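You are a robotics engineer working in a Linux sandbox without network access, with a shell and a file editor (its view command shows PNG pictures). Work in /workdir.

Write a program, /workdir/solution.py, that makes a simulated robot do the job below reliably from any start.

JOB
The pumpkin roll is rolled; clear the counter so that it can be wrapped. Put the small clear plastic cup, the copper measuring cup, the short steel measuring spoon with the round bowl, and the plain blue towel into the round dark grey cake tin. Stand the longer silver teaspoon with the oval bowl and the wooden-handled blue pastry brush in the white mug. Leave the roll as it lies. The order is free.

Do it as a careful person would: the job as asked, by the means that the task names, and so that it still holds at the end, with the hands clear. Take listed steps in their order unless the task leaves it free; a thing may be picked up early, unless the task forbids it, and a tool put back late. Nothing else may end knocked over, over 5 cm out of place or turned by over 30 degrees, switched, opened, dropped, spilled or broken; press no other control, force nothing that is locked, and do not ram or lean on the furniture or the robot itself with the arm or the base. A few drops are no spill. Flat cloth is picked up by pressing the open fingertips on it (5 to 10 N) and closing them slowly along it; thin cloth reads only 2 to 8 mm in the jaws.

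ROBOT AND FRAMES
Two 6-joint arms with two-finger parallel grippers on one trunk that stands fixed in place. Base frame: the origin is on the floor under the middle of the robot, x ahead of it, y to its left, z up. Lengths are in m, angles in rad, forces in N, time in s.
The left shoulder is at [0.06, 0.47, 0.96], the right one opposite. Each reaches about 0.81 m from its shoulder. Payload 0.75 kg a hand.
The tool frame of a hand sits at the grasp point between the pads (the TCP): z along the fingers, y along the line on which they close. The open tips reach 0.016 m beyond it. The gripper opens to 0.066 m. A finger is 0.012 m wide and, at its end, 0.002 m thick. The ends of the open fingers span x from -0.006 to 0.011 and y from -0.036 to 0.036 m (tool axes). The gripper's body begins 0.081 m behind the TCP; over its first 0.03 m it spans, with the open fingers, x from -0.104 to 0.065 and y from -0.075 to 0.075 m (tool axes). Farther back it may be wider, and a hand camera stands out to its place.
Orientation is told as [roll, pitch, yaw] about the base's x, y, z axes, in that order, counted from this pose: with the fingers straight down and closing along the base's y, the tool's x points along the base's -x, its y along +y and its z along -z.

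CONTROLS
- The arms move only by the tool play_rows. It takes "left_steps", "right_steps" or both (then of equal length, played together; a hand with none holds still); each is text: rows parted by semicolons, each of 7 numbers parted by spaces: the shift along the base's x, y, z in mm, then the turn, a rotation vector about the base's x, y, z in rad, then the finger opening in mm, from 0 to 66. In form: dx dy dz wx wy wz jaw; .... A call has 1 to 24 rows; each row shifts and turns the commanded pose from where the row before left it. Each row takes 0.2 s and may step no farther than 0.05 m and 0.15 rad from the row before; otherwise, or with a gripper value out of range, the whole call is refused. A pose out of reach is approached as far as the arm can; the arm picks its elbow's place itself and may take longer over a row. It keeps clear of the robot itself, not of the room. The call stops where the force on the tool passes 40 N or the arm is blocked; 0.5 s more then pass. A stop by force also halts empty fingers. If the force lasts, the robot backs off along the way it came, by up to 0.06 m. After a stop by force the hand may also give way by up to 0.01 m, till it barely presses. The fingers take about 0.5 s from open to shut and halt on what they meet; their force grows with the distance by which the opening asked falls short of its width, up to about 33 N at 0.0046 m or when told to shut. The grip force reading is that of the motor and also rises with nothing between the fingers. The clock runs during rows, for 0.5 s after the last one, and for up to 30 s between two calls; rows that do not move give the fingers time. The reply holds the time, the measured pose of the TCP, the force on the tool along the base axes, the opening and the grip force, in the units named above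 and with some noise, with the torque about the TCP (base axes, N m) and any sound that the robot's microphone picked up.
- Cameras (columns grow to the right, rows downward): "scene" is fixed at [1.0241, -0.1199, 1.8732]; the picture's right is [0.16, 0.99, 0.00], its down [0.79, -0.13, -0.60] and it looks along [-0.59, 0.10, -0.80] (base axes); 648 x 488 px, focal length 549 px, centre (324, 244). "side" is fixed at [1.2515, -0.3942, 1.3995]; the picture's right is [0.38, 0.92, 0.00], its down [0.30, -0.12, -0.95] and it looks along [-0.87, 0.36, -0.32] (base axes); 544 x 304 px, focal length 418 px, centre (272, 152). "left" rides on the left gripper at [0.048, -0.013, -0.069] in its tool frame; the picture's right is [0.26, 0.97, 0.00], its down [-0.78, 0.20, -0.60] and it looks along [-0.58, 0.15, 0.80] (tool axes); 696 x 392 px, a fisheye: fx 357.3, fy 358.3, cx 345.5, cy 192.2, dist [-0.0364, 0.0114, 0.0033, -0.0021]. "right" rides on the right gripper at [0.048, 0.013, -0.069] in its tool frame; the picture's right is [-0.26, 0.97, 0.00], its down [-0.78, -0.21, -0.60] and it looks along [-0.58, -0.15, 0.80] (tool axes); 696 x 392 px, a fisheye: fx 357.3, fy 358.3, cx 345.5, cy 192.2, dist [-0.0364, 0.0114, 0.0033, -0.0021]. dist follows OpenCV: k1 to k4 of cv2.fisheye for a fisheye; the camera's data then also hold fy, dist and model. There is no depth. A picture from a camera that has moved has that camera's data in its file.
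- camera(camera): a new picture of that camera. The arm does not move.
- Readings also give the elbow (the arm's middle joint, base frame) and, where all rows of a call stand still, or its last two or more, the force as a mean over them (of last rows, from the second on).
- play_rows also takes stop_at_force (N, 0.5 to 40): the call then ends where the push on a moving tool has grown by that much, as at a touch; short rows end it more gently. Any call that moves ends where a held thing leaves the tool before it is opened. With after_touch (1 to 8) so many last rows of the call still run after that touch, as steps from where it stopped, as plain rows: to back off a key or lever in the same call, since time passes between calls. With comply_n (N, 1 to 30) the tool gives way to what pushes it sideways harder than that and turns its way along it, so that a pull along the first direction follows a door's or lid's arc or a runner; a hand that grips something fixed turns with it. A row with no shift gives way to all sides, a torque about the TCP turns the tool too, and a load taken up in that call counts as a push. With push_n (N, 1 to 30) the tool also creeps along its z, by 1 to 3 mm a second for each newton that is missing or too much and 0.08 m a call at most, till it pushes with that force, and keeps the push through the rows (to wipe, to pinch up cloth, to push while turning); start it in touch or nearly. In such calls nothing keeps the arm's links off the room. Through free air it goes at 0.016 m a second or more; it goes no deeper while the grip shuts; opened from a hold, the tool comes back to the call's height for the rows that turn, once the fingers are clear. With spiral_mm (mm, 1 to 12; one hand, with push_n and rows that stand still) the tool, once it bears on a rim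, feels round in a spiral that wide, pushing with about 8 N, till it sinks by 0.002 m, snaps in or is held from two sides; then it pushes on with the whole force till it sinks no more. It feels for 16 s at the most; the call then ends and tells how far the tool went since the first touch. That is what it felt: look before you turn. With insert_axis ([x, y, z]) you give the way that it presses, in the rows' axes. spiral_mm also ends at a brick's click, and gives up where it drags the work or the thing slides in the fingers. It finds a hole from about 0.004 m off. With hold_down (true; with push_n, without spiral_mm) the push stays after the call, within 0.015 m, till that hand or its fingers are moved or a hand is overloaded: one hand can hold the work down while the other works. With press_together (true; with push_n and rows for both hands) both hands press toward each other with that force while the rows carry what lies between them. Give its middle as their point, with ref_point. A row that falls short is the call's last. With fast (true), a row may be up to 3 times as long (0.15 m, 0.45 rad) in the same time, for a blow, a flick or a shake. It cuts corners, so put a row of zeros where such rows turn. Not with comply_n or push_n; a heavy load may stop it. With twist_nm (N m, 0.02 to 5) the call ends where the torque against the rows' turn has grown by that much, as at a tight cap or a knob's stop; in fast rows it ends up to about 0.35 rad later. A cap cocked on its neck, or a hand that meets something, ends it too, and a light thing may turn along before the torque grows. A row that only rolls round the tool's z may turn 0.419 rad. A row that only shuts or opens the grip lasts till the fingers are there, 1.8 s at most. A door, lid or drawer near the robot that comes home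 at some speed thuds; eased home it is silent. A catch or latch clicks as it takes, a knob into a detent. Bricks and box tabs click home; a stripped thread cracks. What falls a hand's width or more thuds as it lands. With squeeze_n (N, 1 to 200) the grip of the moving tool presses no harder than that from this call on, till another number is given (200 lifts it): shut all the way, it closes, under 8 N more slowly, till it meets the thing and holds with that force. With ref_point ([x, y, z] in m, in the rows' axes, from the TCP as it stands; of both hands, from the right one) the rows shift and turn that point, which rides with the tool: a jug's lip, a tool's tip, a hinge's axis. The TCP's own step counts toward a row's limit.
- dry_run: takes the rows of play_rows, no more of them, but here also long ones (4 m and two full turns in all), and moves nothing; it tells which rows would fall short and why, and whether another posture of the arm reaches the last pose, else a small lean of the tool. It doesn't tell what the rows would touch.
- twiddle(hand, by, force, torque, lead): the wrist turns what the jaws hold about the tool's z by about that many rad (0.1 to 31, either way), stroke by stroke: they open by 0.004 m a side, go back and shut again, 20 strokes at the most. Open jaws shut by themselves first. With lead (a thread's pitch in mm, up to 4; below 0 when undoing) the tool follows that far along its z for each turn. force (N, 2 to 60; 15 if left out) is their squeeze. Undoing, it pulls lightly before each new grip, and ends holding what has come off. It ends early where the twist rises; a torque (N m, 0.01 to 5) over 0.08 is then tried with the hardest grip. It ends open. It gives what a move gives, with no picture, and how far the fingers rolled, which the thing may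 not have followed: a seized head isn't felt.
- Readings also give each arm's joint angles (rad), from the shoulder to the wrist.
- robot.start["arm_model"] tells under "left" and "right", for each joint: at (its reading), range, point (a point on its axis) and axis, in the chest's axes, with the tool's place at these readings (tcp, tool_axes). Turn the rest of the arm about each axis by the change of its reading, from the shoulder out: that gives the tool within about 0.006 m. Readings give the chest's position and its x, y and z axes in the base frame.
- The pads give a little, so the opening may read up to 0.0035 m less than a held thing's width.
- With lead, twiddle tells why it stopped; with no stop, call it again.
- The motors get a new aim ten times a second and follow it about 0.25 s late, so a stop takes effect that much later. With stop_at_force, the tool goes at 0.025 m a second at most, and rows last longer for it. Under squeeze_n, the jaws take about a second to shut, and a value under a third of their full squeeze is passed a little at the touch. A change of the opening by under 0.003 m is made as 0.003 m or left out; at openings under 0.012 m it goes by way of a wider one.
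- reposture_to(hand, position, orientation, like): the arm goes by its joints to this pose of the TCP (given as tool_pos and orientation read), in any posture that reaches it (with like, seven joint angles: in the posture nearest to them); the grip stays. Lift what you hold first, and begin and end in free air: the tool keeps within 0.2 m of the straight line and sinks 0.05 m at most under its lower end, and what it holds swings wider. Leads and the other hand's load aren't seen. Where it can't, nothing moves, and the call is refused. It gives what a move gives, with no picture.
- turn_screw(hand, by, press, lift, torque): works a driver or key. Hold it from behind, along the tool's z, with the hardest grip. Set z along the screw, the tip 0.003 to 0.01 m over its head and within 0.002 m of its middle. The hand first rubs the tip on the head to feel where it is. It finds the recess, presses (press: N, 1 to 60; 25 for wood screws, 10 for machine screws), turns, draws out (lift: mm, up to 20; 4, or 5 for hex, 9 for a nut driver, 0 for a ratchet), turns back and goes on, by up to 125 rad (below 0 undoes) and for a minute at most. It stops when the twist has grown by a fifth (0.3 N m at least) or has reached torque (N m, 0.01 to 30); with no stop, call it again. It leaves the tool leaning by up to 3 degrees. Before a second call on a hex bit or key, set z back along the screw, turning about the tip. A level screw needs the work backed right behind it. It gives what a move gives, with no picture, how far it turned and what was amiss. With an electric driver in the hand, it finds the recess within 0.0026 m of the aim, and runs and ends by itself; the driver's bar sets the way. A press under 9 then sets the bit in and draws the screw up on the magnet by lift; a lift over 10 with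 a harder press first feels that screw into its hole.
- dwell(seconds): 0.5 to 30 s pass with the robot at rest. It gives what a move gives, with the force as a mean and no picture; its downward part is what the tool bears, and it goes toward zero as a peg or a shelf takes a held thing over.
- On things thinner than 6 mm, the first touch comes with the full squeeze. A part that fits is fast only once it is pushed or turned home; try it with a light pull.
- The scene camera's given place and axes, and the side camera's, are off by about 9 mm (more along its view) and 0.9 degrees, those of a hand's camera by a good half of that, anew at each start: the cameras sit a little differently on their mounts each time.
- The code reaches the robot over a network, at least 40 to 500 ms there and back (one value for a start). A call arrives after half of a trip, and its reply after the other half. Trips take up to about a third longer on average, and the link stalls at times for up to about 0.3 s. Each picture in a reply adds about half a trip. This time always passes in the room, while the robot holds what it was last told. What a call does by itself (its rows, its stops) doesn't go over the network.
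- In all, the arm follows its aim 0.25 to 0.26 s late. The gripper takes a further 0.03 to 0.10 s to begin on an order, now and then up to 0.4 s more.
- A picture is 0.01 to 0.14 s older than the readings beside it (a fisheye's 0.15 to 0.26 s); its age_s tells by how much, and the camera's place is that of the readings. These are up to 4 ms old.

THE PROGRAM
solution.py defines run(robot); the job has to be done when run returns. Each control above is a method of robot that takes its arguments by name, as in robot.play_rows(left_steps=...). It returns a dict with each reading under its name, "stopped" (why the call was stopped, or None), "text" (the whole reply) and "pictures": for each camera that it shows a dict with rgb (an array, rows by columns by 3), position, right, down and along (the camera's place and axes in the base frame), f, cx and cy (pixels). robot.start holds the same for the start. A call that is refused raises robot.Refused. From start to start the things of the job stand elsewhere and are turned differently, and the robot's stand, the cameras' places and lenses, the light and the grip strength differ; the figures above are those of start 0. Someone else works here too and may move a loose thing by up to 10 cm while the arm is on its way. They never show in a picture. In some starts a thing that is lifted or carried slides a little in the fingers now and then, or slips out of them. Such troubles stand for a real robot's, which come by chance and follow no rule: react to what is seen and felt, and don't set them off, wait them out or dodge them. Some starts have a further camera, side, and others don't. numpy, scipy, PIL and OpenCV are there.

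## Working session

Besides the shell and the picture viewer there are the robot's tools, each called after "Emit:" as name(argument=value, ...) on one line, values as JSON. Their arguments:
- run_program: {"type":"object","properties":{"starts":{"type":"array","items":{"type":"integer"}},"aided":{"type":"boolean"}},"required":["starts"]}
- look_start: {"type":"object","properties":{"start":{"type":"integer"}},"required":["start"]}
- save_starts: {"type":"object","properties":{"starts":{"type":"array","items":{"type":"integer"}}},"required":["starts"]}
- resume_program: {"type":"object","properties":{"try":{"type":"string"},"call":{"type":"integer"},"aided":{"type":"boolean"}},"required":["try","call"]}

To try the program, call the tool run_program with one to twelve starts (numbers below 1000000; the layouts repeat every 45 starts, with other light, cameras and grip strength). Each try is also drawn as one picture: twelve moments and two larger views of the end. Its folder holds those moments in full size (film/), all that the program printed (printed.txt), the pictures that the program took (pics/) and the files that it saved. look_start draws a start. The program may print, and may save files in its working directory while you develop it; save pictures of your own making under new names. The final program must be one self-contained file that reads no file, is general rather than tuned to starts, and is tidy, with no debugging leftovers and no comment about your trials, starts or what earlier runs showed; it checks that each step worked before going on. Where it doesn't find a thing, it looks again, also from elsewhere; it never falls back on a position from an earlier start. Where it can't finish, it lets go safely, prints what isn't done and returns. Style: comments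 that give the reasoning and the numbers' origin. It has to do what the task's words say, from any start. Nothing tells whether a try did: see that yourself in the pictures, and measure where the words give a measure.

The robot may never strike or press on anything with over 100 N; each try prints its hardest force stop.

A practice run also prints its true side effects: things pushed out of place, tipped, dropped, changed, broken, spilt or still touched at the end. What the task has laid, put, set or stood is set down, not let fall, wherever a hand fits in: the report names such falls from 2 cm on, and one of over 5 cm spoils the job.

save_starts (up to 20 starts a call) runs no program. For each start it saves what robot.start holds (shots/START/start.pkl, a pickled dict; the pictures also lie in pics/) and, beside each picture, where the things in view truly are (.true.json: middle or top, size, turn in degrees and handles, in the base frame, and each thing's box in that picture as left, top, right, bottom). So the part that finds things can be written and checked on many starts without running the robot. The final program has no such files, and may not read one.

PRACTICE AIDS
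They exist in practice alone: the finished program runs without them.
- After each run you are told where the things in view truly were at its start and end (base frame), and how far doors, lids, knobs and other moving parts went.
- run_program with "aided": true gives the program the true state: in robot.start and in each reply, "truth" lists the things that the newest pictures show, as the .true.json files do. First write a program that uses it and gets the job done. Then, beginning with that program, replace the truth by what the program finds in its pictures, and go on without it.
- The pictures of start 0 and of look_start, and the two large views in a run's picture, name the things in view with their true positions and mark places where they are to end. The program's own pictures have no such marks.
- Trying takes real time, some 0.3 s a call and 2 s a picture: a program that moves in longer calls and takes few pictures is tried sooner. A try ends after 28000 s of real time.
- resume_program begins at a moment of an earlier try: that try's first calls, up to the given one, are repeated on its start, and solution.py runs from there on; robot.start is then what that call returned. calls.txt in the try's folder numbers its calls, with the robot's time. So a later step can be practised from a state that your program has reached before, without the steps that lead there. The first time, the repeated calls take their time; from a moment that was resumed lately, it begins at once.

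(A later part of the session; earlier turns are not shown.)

View /tmp/m.png

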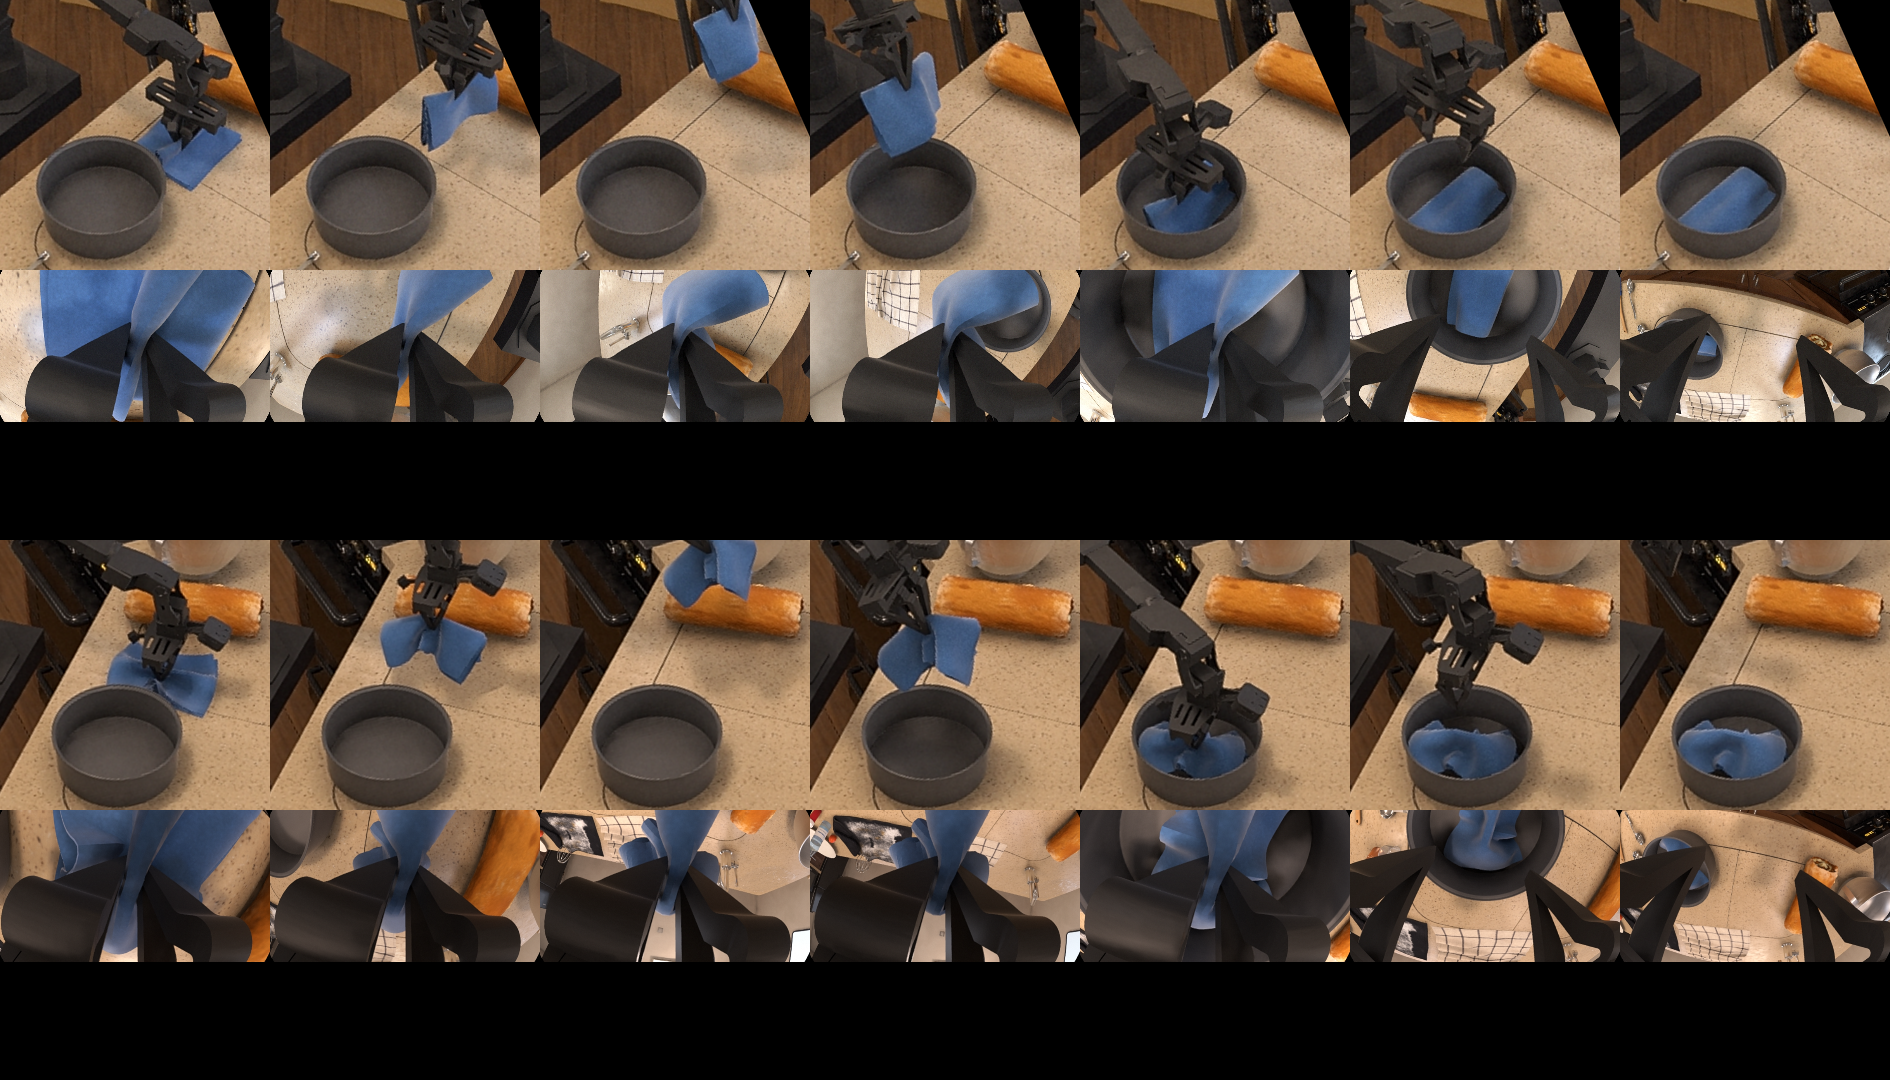

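```bash
cd /workdir && ls && ls src exp runs && wc -l src/*.py && cat src/a_head.py src/b_kin.py src/c_cam.py
```

```text
common.py
dev.py
doreg.py
exp
fitk.py
geo.py
mont.py
pics
reg.py
runs
shots
solution.py
src
start0
t_cal.py
t_hand.py
t_hand2.py
t_hand3.py
t_shape.py
tab.py
exp:
e1.py
e2.py
e3.py
e4.py
e5.py
e6.py
e7.py
e8.py
kin.py
lib0.py

runs:
003_start0
003_start4
004_start0
004_start10
004_start13
004_start21
004_start3
004_start6
005_start13
005_start4
006_start4
007_start0
007_start3
008_start0
009_start0
010_start0
011_start3
011_start4
012_start1
012_start11
012_start5
012_start8

src:
a_head.py
b_kin.py
c_cam.py
d_hand.py
e_arm.py
f_things.py
h_route.py
   71 src/a_head.py
   80 src/b_kin.py
  257 src/c_cam.py
   38 src/d_hand.py
  114 src/e_arm.py
   90 src/f_things.py
  107 src/h_route.py
  757 total
"""Clear the counter: two cups, the measuring spoon and the towel go into the cake tin,
the teaspoon and the pastry brush are stood in the mug.

Lengths are in m, angles in rad; a pose is a pair (position, rotation matrix).
"""
import cv2
import numpy as np
from scipy.spatial import cKDTree
from scipy.spatial.transform import Rotation

TOP = 0.91                      # height of a standard counter; the calibration takes up the rest
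UP = np.array([0.0, 0.0, 1.0])
DOWN = np.diag([-1.0, 1.0, -1.0])   # tool axes at roll = pitch = yaw = 0
deg = np.radians


class Trouble(Exception):
    """A step did not work; the caller looks again and retries."""


# ---------------------------------------------------------------- geometry

def rot(vector):
    return Rotation.from_rotvec(vector).as_matrix()


def rotvec(matrix):
    return Rotation.from_matrix(matrix).as_rotvec()


def about(axis, angle):
    """Rotations about x, y or z (axis 0, 1, 2) for an array of angles."""
    angle = np.asarray(angle, float)
    i, j = (axis + 1) % 3, (axis + 2) % 3
    m = np.zeros(angle.shape + (3, 3))
    m[..., axis, axis] = 1
    m[..., i, i] = m[..., j, j] = np.cos(angle)
    m[..., j, i] = np.sin(angle)
    m[..., i, j] = -m[..., j, i]
    return m


def apply(matrix, vector):
    return np.einsum('...ij,...j->...i', matrix, vector)


def inverse(matrix):
    return np.swapaxes(matrix, -1, -2)


def unit(vector):
    return vector / np.linalg.norm(vector, axis=-1, keepdims=True)


def heading(angle):
    angle = np.asarray(angle, float)
    return np.stack([np.cos(angle), np.sin(angle), np.zeros(angle.shape)], -1)


def wrap(angle):
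    return (angle + np.pi) % (2 * np.pi) - np.pi


def tool_axes(azimuth, tilt, roll=0.0):
    """Fingers leaning from straight down by `tilt` toward `azimuth`, rolled about themselves."""
    return about(2, azimuth) @ about(1, -np.asarray(tilt)) @ about(2, roll) @ DOWN


def combinations(*lists):
    return [a.ravel() for a in np.meshgrid(*lists, indexing='ij')]


# ---------------------------------------------------------------- kinematics

# Links and joint ranges, as robot.start["arm_model"] tells them.
UPPER_ARM, FOREARM, HAND = 0.3059, 0.300, 0.1997
CRANK = 0.1963                  # the elbow lies this far off the upper arm's zero direction
SHOULDER = {'left': np.array([0.06, 0.47, 0.96]), 'right': np.array([0.06, -0.47, 0.96])}
MIRROR = {'left': np.array([-1.0, 1, 1, -1, 1, -1]), 'right': np.ones(6)}
# Inside the true ranges by 0.1 rad; the elbow and the wrist also stay 0.3 rad from straight,
# where the arm's own solver could switch to another posture.
LOW = np.array([-2.0, -1.7, CRANK + 0.3, -2.2, 0.3, -2.95])
HIGH = np.array([2.0, 1.12, 3.0, 2.2, 2.1, 2.95])


def forward(q):
    """Elbow, wrist and TCP from the shoulder, and the tool's axes, for arrays of joint angles."""
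    waist = about(2, q[..., 0])
    forearm = waist @ about(1, q[..., 1] + q[..., 2])
    axes = forearm @ about(2, q[..., 3]) @ about(1, q[..., 4]) @ about(2, q[..., 5])
    elbow = UPPER_ARM * (waist @ about(1, q[..., 1] + CRANK))[..., 2]
    wrist = elbow + FOREARM * forearm[..., 2]
    return elbow, wrist, wrist + HAND * axes[..., 2], axes


def backward(tcp, axes):
    """Elbow-up joint angles for TCPs given from the shoulder; out of reach the elbow is straight."""
    x, y, z = np.moveaxis(tcp - HAND * axes[..., 2], -1, 0)
    cosine = (x * x + y * y + z * z - UPPER_ARM ** 2 - FOREARM ** 2) / (2 * UPPER_ARM * FOREARM)
    bend = np.arccos(np.clip(cosine, -1, 1))
    waist = np.arctan2(y, x)
    lean = (np.arctan2(np.hypot(x, y), z)
            - np.arctan2(FOREARM * np.sin(bend), UPPER_ARM + FOREARM * np.cos(bend)))
    m = inverse(about(2, waist) @ about(1, lean + bend)) @ axes
    return np.stack([waist, lean - CRANK, bend + CRANK, np.arctan2(m[..., 1, 2], m[..., 0, 2]),
                     np.arccos(np.clip(m[..., 2, 2], -1, 1)),
                     np.arctan2(m[..., 2, 1], -m[..., 2, 0])], -1)


def slack(q):
    """How far the tightest joint is from its limit; negative where the pose is out of reach."""
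    return np.minimum(q - LOW, HIGH - q).min(-1)


class Kinematics:
    """Where an arm truly is. `errors` holds what the calibration finds: six joint offsets,
    shift and turn of the arm's base, shift and turn of the camera on the hand."""

    # Expected sizes: the task names 2 to 6 degrees at the hand (mostly the light wrist joints)
    # and about 5 mm and half a degree for the camera's mount.
    SPREAD = np.array([.012, .008, .008, .035, .035, .035] + [.002] * 3 + [.007] * 3
                      + [.004] * 3 + [.006] * 3)

    def __init__(self, side):
        self.side = side
        self.errors = np.zeros(18)

    def joints(self, reply):
        return np.array(reply[self.side + '_joint angles'])[[0, 1, 3, 4, 5, 6]] * MIRROR[self.side]

    def nominal(self, q):
        """The tool's pose as the robot itself reckons it."""
        _, _, tcp, axes = forward(q)
        return SHOULDER[self.side] + tcp, axes

    def chain(self, q, errors=None):
        """True elbow, wrist, TCP and tool axes at these joint readings."""
        e = self.errors if errors is None else errors
        base, turn = SHOULDER[self.side] + e[6:9], rot(e[9:12])
        *points, axes = forward(q + e[:6])
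        return *(base + point @ turn.T for point in points), turn @ axes

    def pose(self, q):
        return self.chain(q)[2:]

    def solve(self, tcp, axes):
        """Joint readings at which the tool truly has this pose."""
        e = self.errors
        turn = rot(e[9:12])
        return backward((tcp - SHOULDER[self.side] - e[6:9]) @ turn, turn.T @ axes) - e[:6]


# ---------------------------------------------------------------- pictures

class View:
    """One picture with its lens and, after calibration, its true pose."""

    def __init__(self, picture, arm=None):
        self.rgb = picture['rgb']
        self.focal = np.array([picture['f'], picture.get('fy', picture['f'])])
        self.centre = np.array([picture['cx'], picture['cy']])
        self.dist = np.array(picture['dist']) if picture.get('model') == 'fisheye' else None
        u, _, vt = np.linalg.svd(np.array([picture['right'], picture['down'], picture['along']]).T)
        self.mount = np.array(picture['position'], float), u @ vt
        self.arm = arm
        if arm:
            self.q, self.opening = arm.q.copy(), arm.opening
            tcp, axes = arm.nominal(self.q)
            self.mount = (self.mount[0] - tcp) @ axes, axes.T @ self.mount[1]
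        self.nudge = np.zeros(6)        # shift and turn of this one picture
        self.place()

    def pose_with(self, errors):
        position, axes = self.mount
        if self.arm:
            _, _, tcp, tool = self.arm.chain(self.q, errors)
            position, axes = tcp + tool @ (position + errors[12:15]), tool @ rot(errors[15:]) @ axes
        return position + self.nudge[:3], rot(self.nudge[3:]) @ axes

    def place(self):
        self.position, self.axes = self.pose_with(self.arm.errors if self.arm else None)

    def stretch(self, angle):
        """The fisheye's radius in the picture over the angle off its axis."""
        a, k = np.minimum(angle, 1.4) ** 2, self.dist
        return 1 + a * (k[0] + a * (k[1] + a * (k[2] + a * k[3])))

    def project(self, points):
        p = (points - self.position) @ self.axes
        if self.dist is None:
            return p[..., :2] / np.maximum(p[..., 2:], 1e-3) * self.focal + self.centre
        radius = np.hypot(p[..., :1], p[..., 1:2]) + 1e-12
        angle = np.arctan2(radius, p[..., 2:])
        return p[..., :2] * (angle * self.stretch(angle) / radius) * self.focal + self.centre

    def rays(self, pixels):
        """Unit directions in the camera's own axes."""
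        p = (pixels - self.centre) / self.focal
        if self.dist is None:
            return unit(np.concatenate([p, np.ones_like(p[..., :1])], -1))
        radius = np.linalg.norm(p, axis=-1, keepdims=True) + 1e-12
        angle = radius
        for _ in range(6):
            angle = radius / self.stretch(angle)
        return np.concatenate([p * np.sin(angle) / radius, np.cos(angle)], -1)

    def cover(self, parts):
        """The mask of the pixels that these convex clusters of points cover."""
        mask = np.zeros(self.rgb.shape[:2], np.uint8)
        for part in parts:
            fill_hull(mask, self.project(part))
        return mask

    def unblocked(self):
        """The mask of the pixels that show the room, not the hand's own fingers."""
        mask = np.zeros(self.rgb.shape[:2], np.uint8)
        if self.arm:
            tcp, axes = self.arm.pose(self.q)
            fingers = tcp + finger_points(self.opening, np.linspace(.016, -.072, 23)) @ axes.T
            mask = self.cover(finger[i:i + 2].reshape(-1, 3) for i in range(22)
                              for finger in fingers.reshape(2, 23, 6, 3))
            # The lens leaves the corners black.
            mask |= cv2.circle(np.ones_like(mask), tuple(self.centre.astype(int)), 365, 0, -1)
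        return cv2.erode(1 - mask, np.ones((11, 11)), borderValue=0)


def fill_hull(image, pixels, value=1):
    corners = np.round(np.clip(pixels, -4000, 4000) * 16).astype(np.int32)
    cv2.fillConvexPoly(image, cv2.convexHull(corners), value, cv2.LINE_8, 4)


class Grid:
    """A map of part of the counter from above: rows run along x, columns along y."""

    COARSE = 8      # pixel places are smooth, so they are worked out for every eighth cell only

    def __init__(self, low, high, cell=0.001):
        self.low, self.cell = np.array(low[:2], float), cell
        size = (np.array(high[:2]) - self.low) / cell / self.COARSE
        self.shape = tuple(int(n) * self.COARSE for n in np.ceil(size))

    def points(self, z=TOP, every=1):
        x, y = (self.low[i] + (np.arange(0, self.shape[i], every) + (every - 1) / 2) * self.cell
                for i in (0, 1))
        return np.stack(np.broadcast_arrays(x[:, None], y[None], z), -1)

    def at(self, index, z=TOP):
        xy = self.low + np.asarray(index) * self.cell
        return np.concatenate([xy, np.full(xy.shape[:-1] + (1,), z)], -1)

    def index(self, points):
        return (points[..., :2] - self.low) / self.cell

    def enlarge(self, coarse):
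        return cv2.resize(coarse.astype(np.float32), self.shape[::-1])

    def pixels(self, view, z=TOP):
        return self.enlarge(view.project(self.points(z, self.COARSE)))

    def footprint(self, view, z=TOP):
        """The length on the counter that one pixel of the view covers."""
        square = ((self.points(z, self.COARSE) - view.position) ** 2).sum(-1)
        return self.enlarge(square / max(view.position[2] - z, 0.01) / view.focal[0])


def blur(image, sigma):
    return cv2.GaussianBlur(image, (0, 0), sigma)


def masked_blur(image, mask, sigma):
    return blur(image * mask, sigma) / (blur(mask, sigma) + 1e-4)


def sample(image, pixels):
    return cv2.remap(image, pixels, None, cv2.INTER_LINEAR)


# ---------------------------------------------------------------- calibration

# The counter is speckled and flat. Matching its speckles between pictures ties all cameras
# together, and the hands' pictures then tell the errors of the arms to within a millimetre.

WORK_AREA = (0.2, -0.48), (0.9, 0.8)      # what the two arms reach of the counter, with a margin


def speckles(view, grid):
    """The counter's speckles as this view shows them from above, and where it shows them."""
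    rgb = view.rgb.astype(np.float32)
    red, green, blue = cv2.split(blur(rgb, 2))
    light = (red + green + blue) / 3
    beige = (light > 0.5 * np.percentile(light, 90)) & (red >= 0.99 * blue) & (blue > 0.45 * red)
    beige = cv2.erode(beige.astype(np.float32), np.ones((5, 5)), borderValue=0)
    pixels = grid.pixels(view)
    mask = ((sample(beige, pixels) > 0.5) & (grid.footprint(view) < 0.0045)).astype(np.float32)
    per_cell = grid.cell * view.focal[0] / (view.position[2] - TOP)
    grey = sample(blur(np.log(rgb.mean(-1) + 10), max(0.3, 0.3 * per_cell)), pixels)
    # Speckles are 2 to 6 mm across; clipping keeps the edges of things from outweighing them.
    band = (masked_blur(grey, mask, 1.1) - masked_blur(grey, mask, 3)) * mask
    return np.clip(band / (masked_blur(np.abs(band), mask, 6) + 1e-3), -2.5, 2.5), mask


def match_speckles(first, second, reach, half=16, spacing=20, most=40):
    """Pairs of map cells that show the same patch of counter and agree with one another."""
    (a, mask_a), (b, mask_b) = first, second
    size, rim = (2 * half + 1,) * 2, half + reach + 1
    shared = cv2.blur(mask_a, size) * cv2.blur(mask_b, size)
    spots = np.argwhere(shared[rim:-rim:spacing, rim:-rim:spacing] > 0.7) * spacing + rim
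    pairs = []
    for i, j in np.random.default_rng(0).permutation(spots)[:most]:
        score = cv2.matchTemplate(b[i - rim + 1:i + rim, j - rim + 1:j + rim],
                                  a[i - half:i + half + 1, j - half:j + half + 1],
                                  cv2.TM_CCORR_NORMED)
        _, best, _, (v, u) = cv2.minMaxLoc(score)
        if best < 0.4 or min(u, v) == 0 or max(u, v) == 2 * reach:
            continue
        # A parabola through the peak's neighbours gives the fraction of a cell.
        before, after = score[[u - 1, u], [v, v - 1]], score[[u + 1, u], [v, v + 1]]
        peak = (u, v) + (before - after) / (2 * (before + after - 2 * best) - 1e-9)
        score[max(u - 3, 0):u + 4, max(v - 3, 0):v + 4] = 0
        if score.max() < 0.85 * best:
            pairs.append([(i, j), peak + (i - reach, j - reach)])
    if len(pairs) < 8:
        return None
    here, there = np.array(pairs, np.float32).transpose(1, 0, 2).copy()
    model, agree = cv2.estimateAffine2D(here, there, ransacReprojThreshold=2.5 + reach / 20)
    if model is None or agree.sum() < 8:
        return None
    return here[agree.ravel() > 0], there[agree.ravel() > 0]


def link_terms(a, b, rays_a, rays_b):
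    """By what angles b misses the counter points that a sees, the derivative of that by the
    shifts and turns of a and of b, and the points' distances from b."""
    def crossed(v):
        return inverse(np.cross(np.eye(3), v[:, None]))
    slope = rays_a @ a.axes.T
    slope = slope / slope[:, 2:]
    reach = slope * (TOP - a.position[2])
    onto_counter = np.eye(3) - slope[:, :, None] * UP
    offset = a.position + reach - b.position
    distance, toward = np.linalg.norm(offset, axis=1), unit(offset)
    across = (np.eye(3) - toward[:, :, None] * toward[:, None]) / distance[:, None, None]
    seen = rays_b @ b.axes.T
    moved = across @ onto_counter
    derivative = np.concatenate([moved, moved @ crossed(reach), -across, -crossed(seen)], -1)
    return toward - seen, derivative, distance


def adjust(arms, views, links):
    """Gauss-Newton fit of the arms' errors and the pictures' nudges; gives the median miss."""
    # The scene camera is off by about 9 mm and 0.9 degrees; a hand's picture only by rounding.
    spread = np.concatenate([Kinematics.SPREAD] * len(arms) + [
        np.repeat((.0004, .001) if view.arm else (.008, .012), 3) for view in views])
    ends = np.cumsum([18] * len(arms) + [6] * len(views))
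    for step in range(8):
        state = np.concatenate([arm.errors for arm in arms] + [view.nudge for view in views])
        effect = {}
        for view, end in zip(views, ends[len(arms):]):
            effect[view] = np.zeros((6, len(state)))
            effect[view][:, end - 6:end] = np.eye(6)
            for k in range(18 if view.arm else 0):
                position, axes = view.pose_with(view.arm.errors + 1e-6 * np.eye(18)[k])
                effect[view][:, 18 * arms.index(view.arm) + k] = 1e6 * np.r_[
                    position - view.position, rotvec(axes @ view.axes.T)]
        normal, gradient, misses = np.diag(spread ** -2.0), state / spread ** 2, []
        for a, b, rays_a, rays_b in links:
            residual, derivative, distance = link_terms(a, b, rays_a, rays_b)
            miss = np.linalg.norm(residual, axis=1) * distance
            misses.append(miss)
            # A match is good to 0.5 mm; once the fit is near, wrong ones lose their weight.
            weight = (distance / 0.0005) ** 2 / (1 + (miss / (0.02 if step < 3 else 0.0007)) ** 2)
            weighted = (derivative * weight[:, None, None]).reshape(-1, 12).T
            both = np.vstack([effect[a], effect[b]])
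            normal += both.T @ (weighted @ derivative.reshape(-1, 12)) @ both
            gradient += both.T @ (weighted @ residual.ravel())
        parts = np.split(state - np.linalg.solve(normal, gradient), ends[:-1])
        for arm, part in zip(arms, parts):
            arm.errors = part
        for view, part in zip(views, parts[len(arms):]):
            view.nudge = part
            view.place()
    return np.median(np.concatenate(misses))


def calibrate(arms, views):
    """Fit the arms and the scene camera (the first view); tells whether the fit can be trusted."""
    grid = Grid(*WORK_AREA)
    # Uncalibrated pictures are up to 40 mm apart on the counter, fitted ones under 5 mm.
    for reach, partners in (40, 3), (40, 3), (5, 5):
        maps = [speckles(view, grid) for view in views]
        links, count = [], dict.fromkeys(views, 0)
        for i, a in enumerate(views[1:], 1):
            overlap = [(maps[i][1][::8, ::8] * mask[::8, ::8]).sum() * (j != i)
                       for j, (_, mask) in enumerate(maps)]
            for j in {0, *np.argsort(overlap)[-partners:]} - {i}:
                cells = match_speckles(maps[i], maps[j], reach)
                if cells:
                    b = views[j]
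                    links.append((a, b, *(unit(grid.at(c) - v.position) @ v.axes
                                          for v, c in zip((a, b), cells))))
                    count[a] += len(cells[0])
                    count[b] += len(cells[0])
        if not links:
            return False
        miss = adjust(arms, views, links)
    tied = [view.arm for view in views if count[view] >= 30]
    return miss < 0.001 and None in tied and all(tied.count(arm) >= 4 for arm in arms)
```

```bash
cd /workdir && cat src/d_hand.py src/e_arm.py src/f_things.py
```

```text
# ---------------------------------------------------------------- the hand's shape

OPEN = 0.066


def box(x, y, z, spacing):
    """Points on the faces of a box."""
    axes = [np.linspace(a, b, int(np.ceil((b - a) / spacing)) + 1) for a, b in (x, y, z)]
    points = np.stack(combinations(*axes), -1)
    return points[((points == points.min(0)) | (points == points.max(0))).any(1)]


# Sections through a finger, measured in pictures of the hand: z, the two edges in x, and the
# inner and outer face in y from the pad.
FINGER = np.array([[.016, -.003, .008, 0, .002], [-.02, -.018, .018, .002, .017],
                   [-.043, -.027, .027, .004, .025], [-.072, -.021, .021, .007, .029]])


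def finger_points(opening, heights=(.016, .01, .003, -.005, -.013, -.022, -.032, -.043, -.057)):
    """Points along the edges of both fingers, in tool axes; the finger on +y comes first."""
    one = []
    for z in heights:
        x0, x1, y0, y1 = (np.interp(-z, -FINGER[:, 0], column) for column in FINGER.T[1:])
        one += [(x, y + opening / 2, z) for x in (x0, (x0 + x1) / 2, x1) for y in (y0, y1)]
    return np.vstack([one, np.array(one) * (1, -1, 1)])


def palm_points(side):
    """The finger rail, the camera, the housing opposite it and the motor, in tool axes."""
    y = -.014 if side == 'left' else .014
    camera = [(x, y + dy, z) for x, z in ((.04, -.08), (.055, -.072), (.063, -.081), (.052, -.092))
              for dy in (-.008, .008)]
    return np.vstack([box((-.022, .022), (-.076, .076), (-.107, -.072), .018), camera,
                      box((-.107, -.055), (-.024, .024), (-.14, -.1), .027),
                      box((-.03, .03), (-.03, .03), (-.2, -.14), .03)])



# ---------------------------------------------------------------- moving an arm

class Arm(Kinematics):
    """Moves the tool to true poses, making up for the lag of the soft joints."""

    # Measured between command and reading: each joint trails by its friction band.
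    BAND = np.array([.003, .016, .007, .003, .004, .004])

    def __init__(self, robot, side):
        super().__init__(side)
        self.robot = robot
        self.palm = palm_points(side)
        self.jaw = OPEN                 # the opening that is asked for
        self.aim = None                 # the commanded pose, while it is known
        self.sense = np.zeros(6, int)   # the way each joint last turned
        self.trim = np.zeros((3, 6))    # by sense: what the lag model has lately missed
        self.read(robot.start)
        self.goal = self.q              # where the last move was meant to end
        self.lens = View(robot.start['pictures'][side], self)

    def read(self, reply):
        self.reply = reply
        self.q = self.joints(reply)
        self.opening = reply[self.side + '_opening']

    def lag(self, q, sense):
        """By how much the command has to lead; the arm's weight sags shoulder and elbow."""
        elbow, wrist, tcp, _ = forward(q)
        levers = np.array([elbow, wrist, tcp])[:, :2] @ heading(q[0])[:2]
        sag = 0, levers @ (.026, .03, .014), .006, 0, 0, 0
        return self.BAND * sense + self.trim[sense, range(6)] - sag

    def sync(self):
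        """Rows are steps from the commanded pose, which a stop leaves unknown: set it anew."""
        self.sense[:] = 0
        tcp, axes = self.nominal(self.q + self.lag(self.q, self.sense))
        self.read(self.robot.reposture_to(
            hand=self.side, position=tcp.tolist(), like=list(self.reply[self.side + '_joint angles']),
            orientation=Rotation.from_matrix(axes @ DOWN).as_euler('xyz').tolist()))
        self.aim, self.goal = (tcp, axes), self.q

    def play(self, rows, **options):
        """Play rows of (shift, turn, opening); gives the reason if they were stopped."""
        text = ['%.3f %.3f %.3f %.5f %.5f %.5f %.1f' % (*shift * 1000, *turn, jaw * 1000)
                for shift, turn, jaw in rows]
        for part in np.array_split(text, -(-len(text) // 24)):
            self.read(self.robot.play_rows(**{self.side + '_steps': ';'.join(part)}, **options))
            if self.reply['stopped']:
                self.aim = None
                return self.reply['stopped']
        return None

    def follow(self, path, step=0.035, guard=None, learn=True):
        """Go through joint waypoints at about `step` a row, easing in and out.

        With `guard` the move stops where the force changes by so many newtons. Turning a joint
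        round changes the force reading by more than that, so such a move keeps each joint's lead
        and has to go on in the direction of the move before it.
        """
        if self.aim is None:
            self.sync()
        path = densify(np.vstack([self.goal if guard else self.q, path]))
        tcp, axes = self.nominal(path)
        effort = np.maximum(np.linalg.norm(np.diff(tcp, axis=0), axis=1), np.linalg.norm(
            rotvec(axes[1:] @ inverse(axes[:-1])), axis=1) * 0.27)     # 0.13 rad count as 35 mm
        effort = np.r_[0, np.cumsum(effort + 1e-9)]
        speeds = np.r_[0.5, np.ones(int(effort[-1] / step)), 0.6, 0.2]
        rows, turned, run = [], path[0].copy(), np.zeros(6)
        for mark in np.cumsum(speeds) / speeds.sum() * effort[-1]:
            q = np.array([np.interp(mark, effort, joint) for joint in path.T])
            moving = np.abs(q - turned) > 0.0016        # one count of the encoders
            sense = np.where(moving, np.sign(q - turned), self.sense).astype(int)
            run = np.where(sense == self.sense, run, 0) + moving * np.abs(q - turned)
            turned[moving] = q[moving]
            if not guard:
                self.sense = sense
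            aim = self.nominal(q + self.lag(q, self.sense))
            shift, turn = aim[0] - self.aim[0], rotvec(aim[1] @ self.aim[1].T)
            parts = int(max(np.linalg.norm(shift) / 0.049, np.linalg.norm(turn) / 0.148)) + 1
            rows += [(shift / parts, turn / parts, self.jaw)] * parts
            self.aim = aim
        self.goal = path[-1]
        stopped = self.play(rows, **({'stop_at_force': guard} if guard else {}))
        if learn and not guard and not stopped:
            # Joints that were well under way show their true lag.
            missed = np.clip(self.goal - self.q, -0.01, 0.01) * (run > 0.012)
            self.trim[self.sense, range(6)] += 0.6 * missed
            self.trim = np.clip(self.trim, -0.015, 0.015)
        return stopped

    def line(self, start, tcp, axes=None):
        """Joint waypoints on the straight line from the pose at `start` to this one."""
        here, turned = self.pose(start)
        turn = np.zeros(3) if axes is None else rotvec(axes @ turned.T)
        count = int(max(np.linalg.norm(tcp - here) / 0.01, np.linalg.norm(turn) / 0.05)) + 1
        shares = np.arange(1, count + 1)[:, None] / count
        return self.solve(here + shares * (tcp - here), rot(shares * turn) @ turned)

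    def set_jaw(self, opening, **options):
        self.jaw = opening
        return self.play([(np.zeros(3), np.zeros(3), opening)], **options)

    def picture(self):
        self.read(self.robot.dwell(seconds=0.8))        # the exposure takes a moment to adapt
        return View(self.robot.camera(camera=self.side)['pictures'][self.side], self)


def densify(path, step=0.04):
    """Joint waypoints no more than `step` apart."""
    pieces = [np.linspace(a, b, int(np.abs(b - a).max() / step) + 2)[1:]
              for a, b in zip(path, path[1:])]
    return np.vstack([path[:1], *pieces])


# ---------------------------------------------------------------- the things of the job

def circle(z, radius, x=0.0, across=None, count=24):
    """A level circle, or an ellipse if `across` gives its half width."""
    return heading(np.arange(count) * 2 * np.pi / count) * (radius, across or radius, 0) + (x, 0, z)


def section(x, width, low, high):
    return np.array([(x, y, z) for y in (-width / 2, width / 2) for z in (low, high)])


class Kind:
    """The shape of a thing in its own axes, which start under the middle of its bowl or head,
    with x along its handle. Each part is (colour, outline, outline, ...), lofted between these."""

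    def __init__(self, name, *parts, rests=((0, 0, 0),)):
        self.name = name
        self.rests = [rot(np.array(turn, float)) for turn in rests]     # the ways it may lie
        self.parts = [(colour, [np.vstack(pair) for pair in zip(outlines, outlines[1:])])
                      for colour, *outlines in parts]
        cloud = []
        for _, *outlines in parts:
            for a, b in zip(outlines, outlines[1:]):
                for outline in np.linspace(a, b, int(np.abs(b - a).max() / 0.005) + 2):
                    after = np.roll(outline, 1, 0)
                    steps = int(np.linalg.norm(after - outline, axis=1).max() / 0.006) + 1
                    cloud += list(np.linspace(outline, after, steps, endpoint=False))
        self.cloud = np.vstack(cloud)       # points on its surface, 6 mm apart at most


def cup_rests(slope):
    """Upside down, upright, or on its side with the tab up."""
    return (np.pi, 0, 0), (0, 0, 0), (0, slope - np.pi / 2, 0)


# All sizes were measured in calibrated pictures.
TIN_FLOOR, TIN_RIM, TIN_INSIDE = TOP + 0.004, TOP + 0.075, 0.097
MUG_FLOOR, MUG_RIM, MUG_INSIDE = TOP + 0.010, TOP + 0.095, 0.035
TIN = Kind('cake tin', ('dark', circle(0, .099), circle(.075, .103)))
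MUG = Kind('mug', ('white', circle(0, .038), circle(.095, .039)),
           ('white', section(.04, .012, .018, .085), section(.06, .012, .02, .083),
            section(.077, .012, .04, .068)))
CLEAR_CUP = Kind('clear cup', ('grey', circle(0, .017), circle(.033, .023)),
                 (None, section(.023, .014, .032, .033), section(.038, .014, .032, .033)),
                 rests=cup_rests(0.18))
COPPER_CUP = Kind('copper cup', ('copper', circle(0, .019), circle(.03, .028)),
                  ('copper', section(.028, .016, .029, .03), section(.046, .016, .029, .03)),
                  rests=cup_rests(0.29))
MEASURING_SPOON = Kind('measuring spoon', ('steel', circle(0, .012), circle(.014, .018)),
                       ('steel', section(.018, .009, .011, .013), section(.066, .011, .009, .012)))
TEASPOON = Kind('teaspoon', ('steel', circle(.002, .014, 0, .009), circle(.009, .023, 0, .0145)),
                ('steel', section(.023, .005, .009, .011), section(.05, .006, .009, .011),
                 section(.117, .01, .001, .003)))
BRUSH = Kind('pastry brush',
             ('blue', section(-.027, .036, 0, .011), section(.027, .036, 0, .011)),
             ('wood', section(.027, .025, .001, .009), section(.08, .017, .001, .009),
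              section(.179, .017, .001, .009)))


class Thing:
    """A thing of known shape at a pose."""

    def __init__(self, kind, position, axes):
        self.kind, self.position, self.axes = kind, position, axes

    @classmethod
    def lying(cls, kind, spot, yaw, rest=0, level=TOP):
        """With the middle of its first part over `spot`."""
        axes = about(2, yaw) @ kind.rests[rest]
        middle = axes @ kind.parts[0][1][0].mean(0)
        thing = cls(kind, np.r_[spot[:2] - middle[:2], level - (kind.cloud @ axes[2]).min()], axes)
        thing.yaw, thing.rest = yaw, rest
        return thing

    def world(self, points):
        return self.position + points @ self.axes.T

    @property
    def middle(self):
        return self.world(self.kind.parts[0][1][0].mean(0))

    @property
    def cloud(self):
        return self.world(self.kind.cloud)

    @property
    def hulls(self):
        return [self.world(hull) for _, hulls in self.kind.parts for hull in hulls]
```

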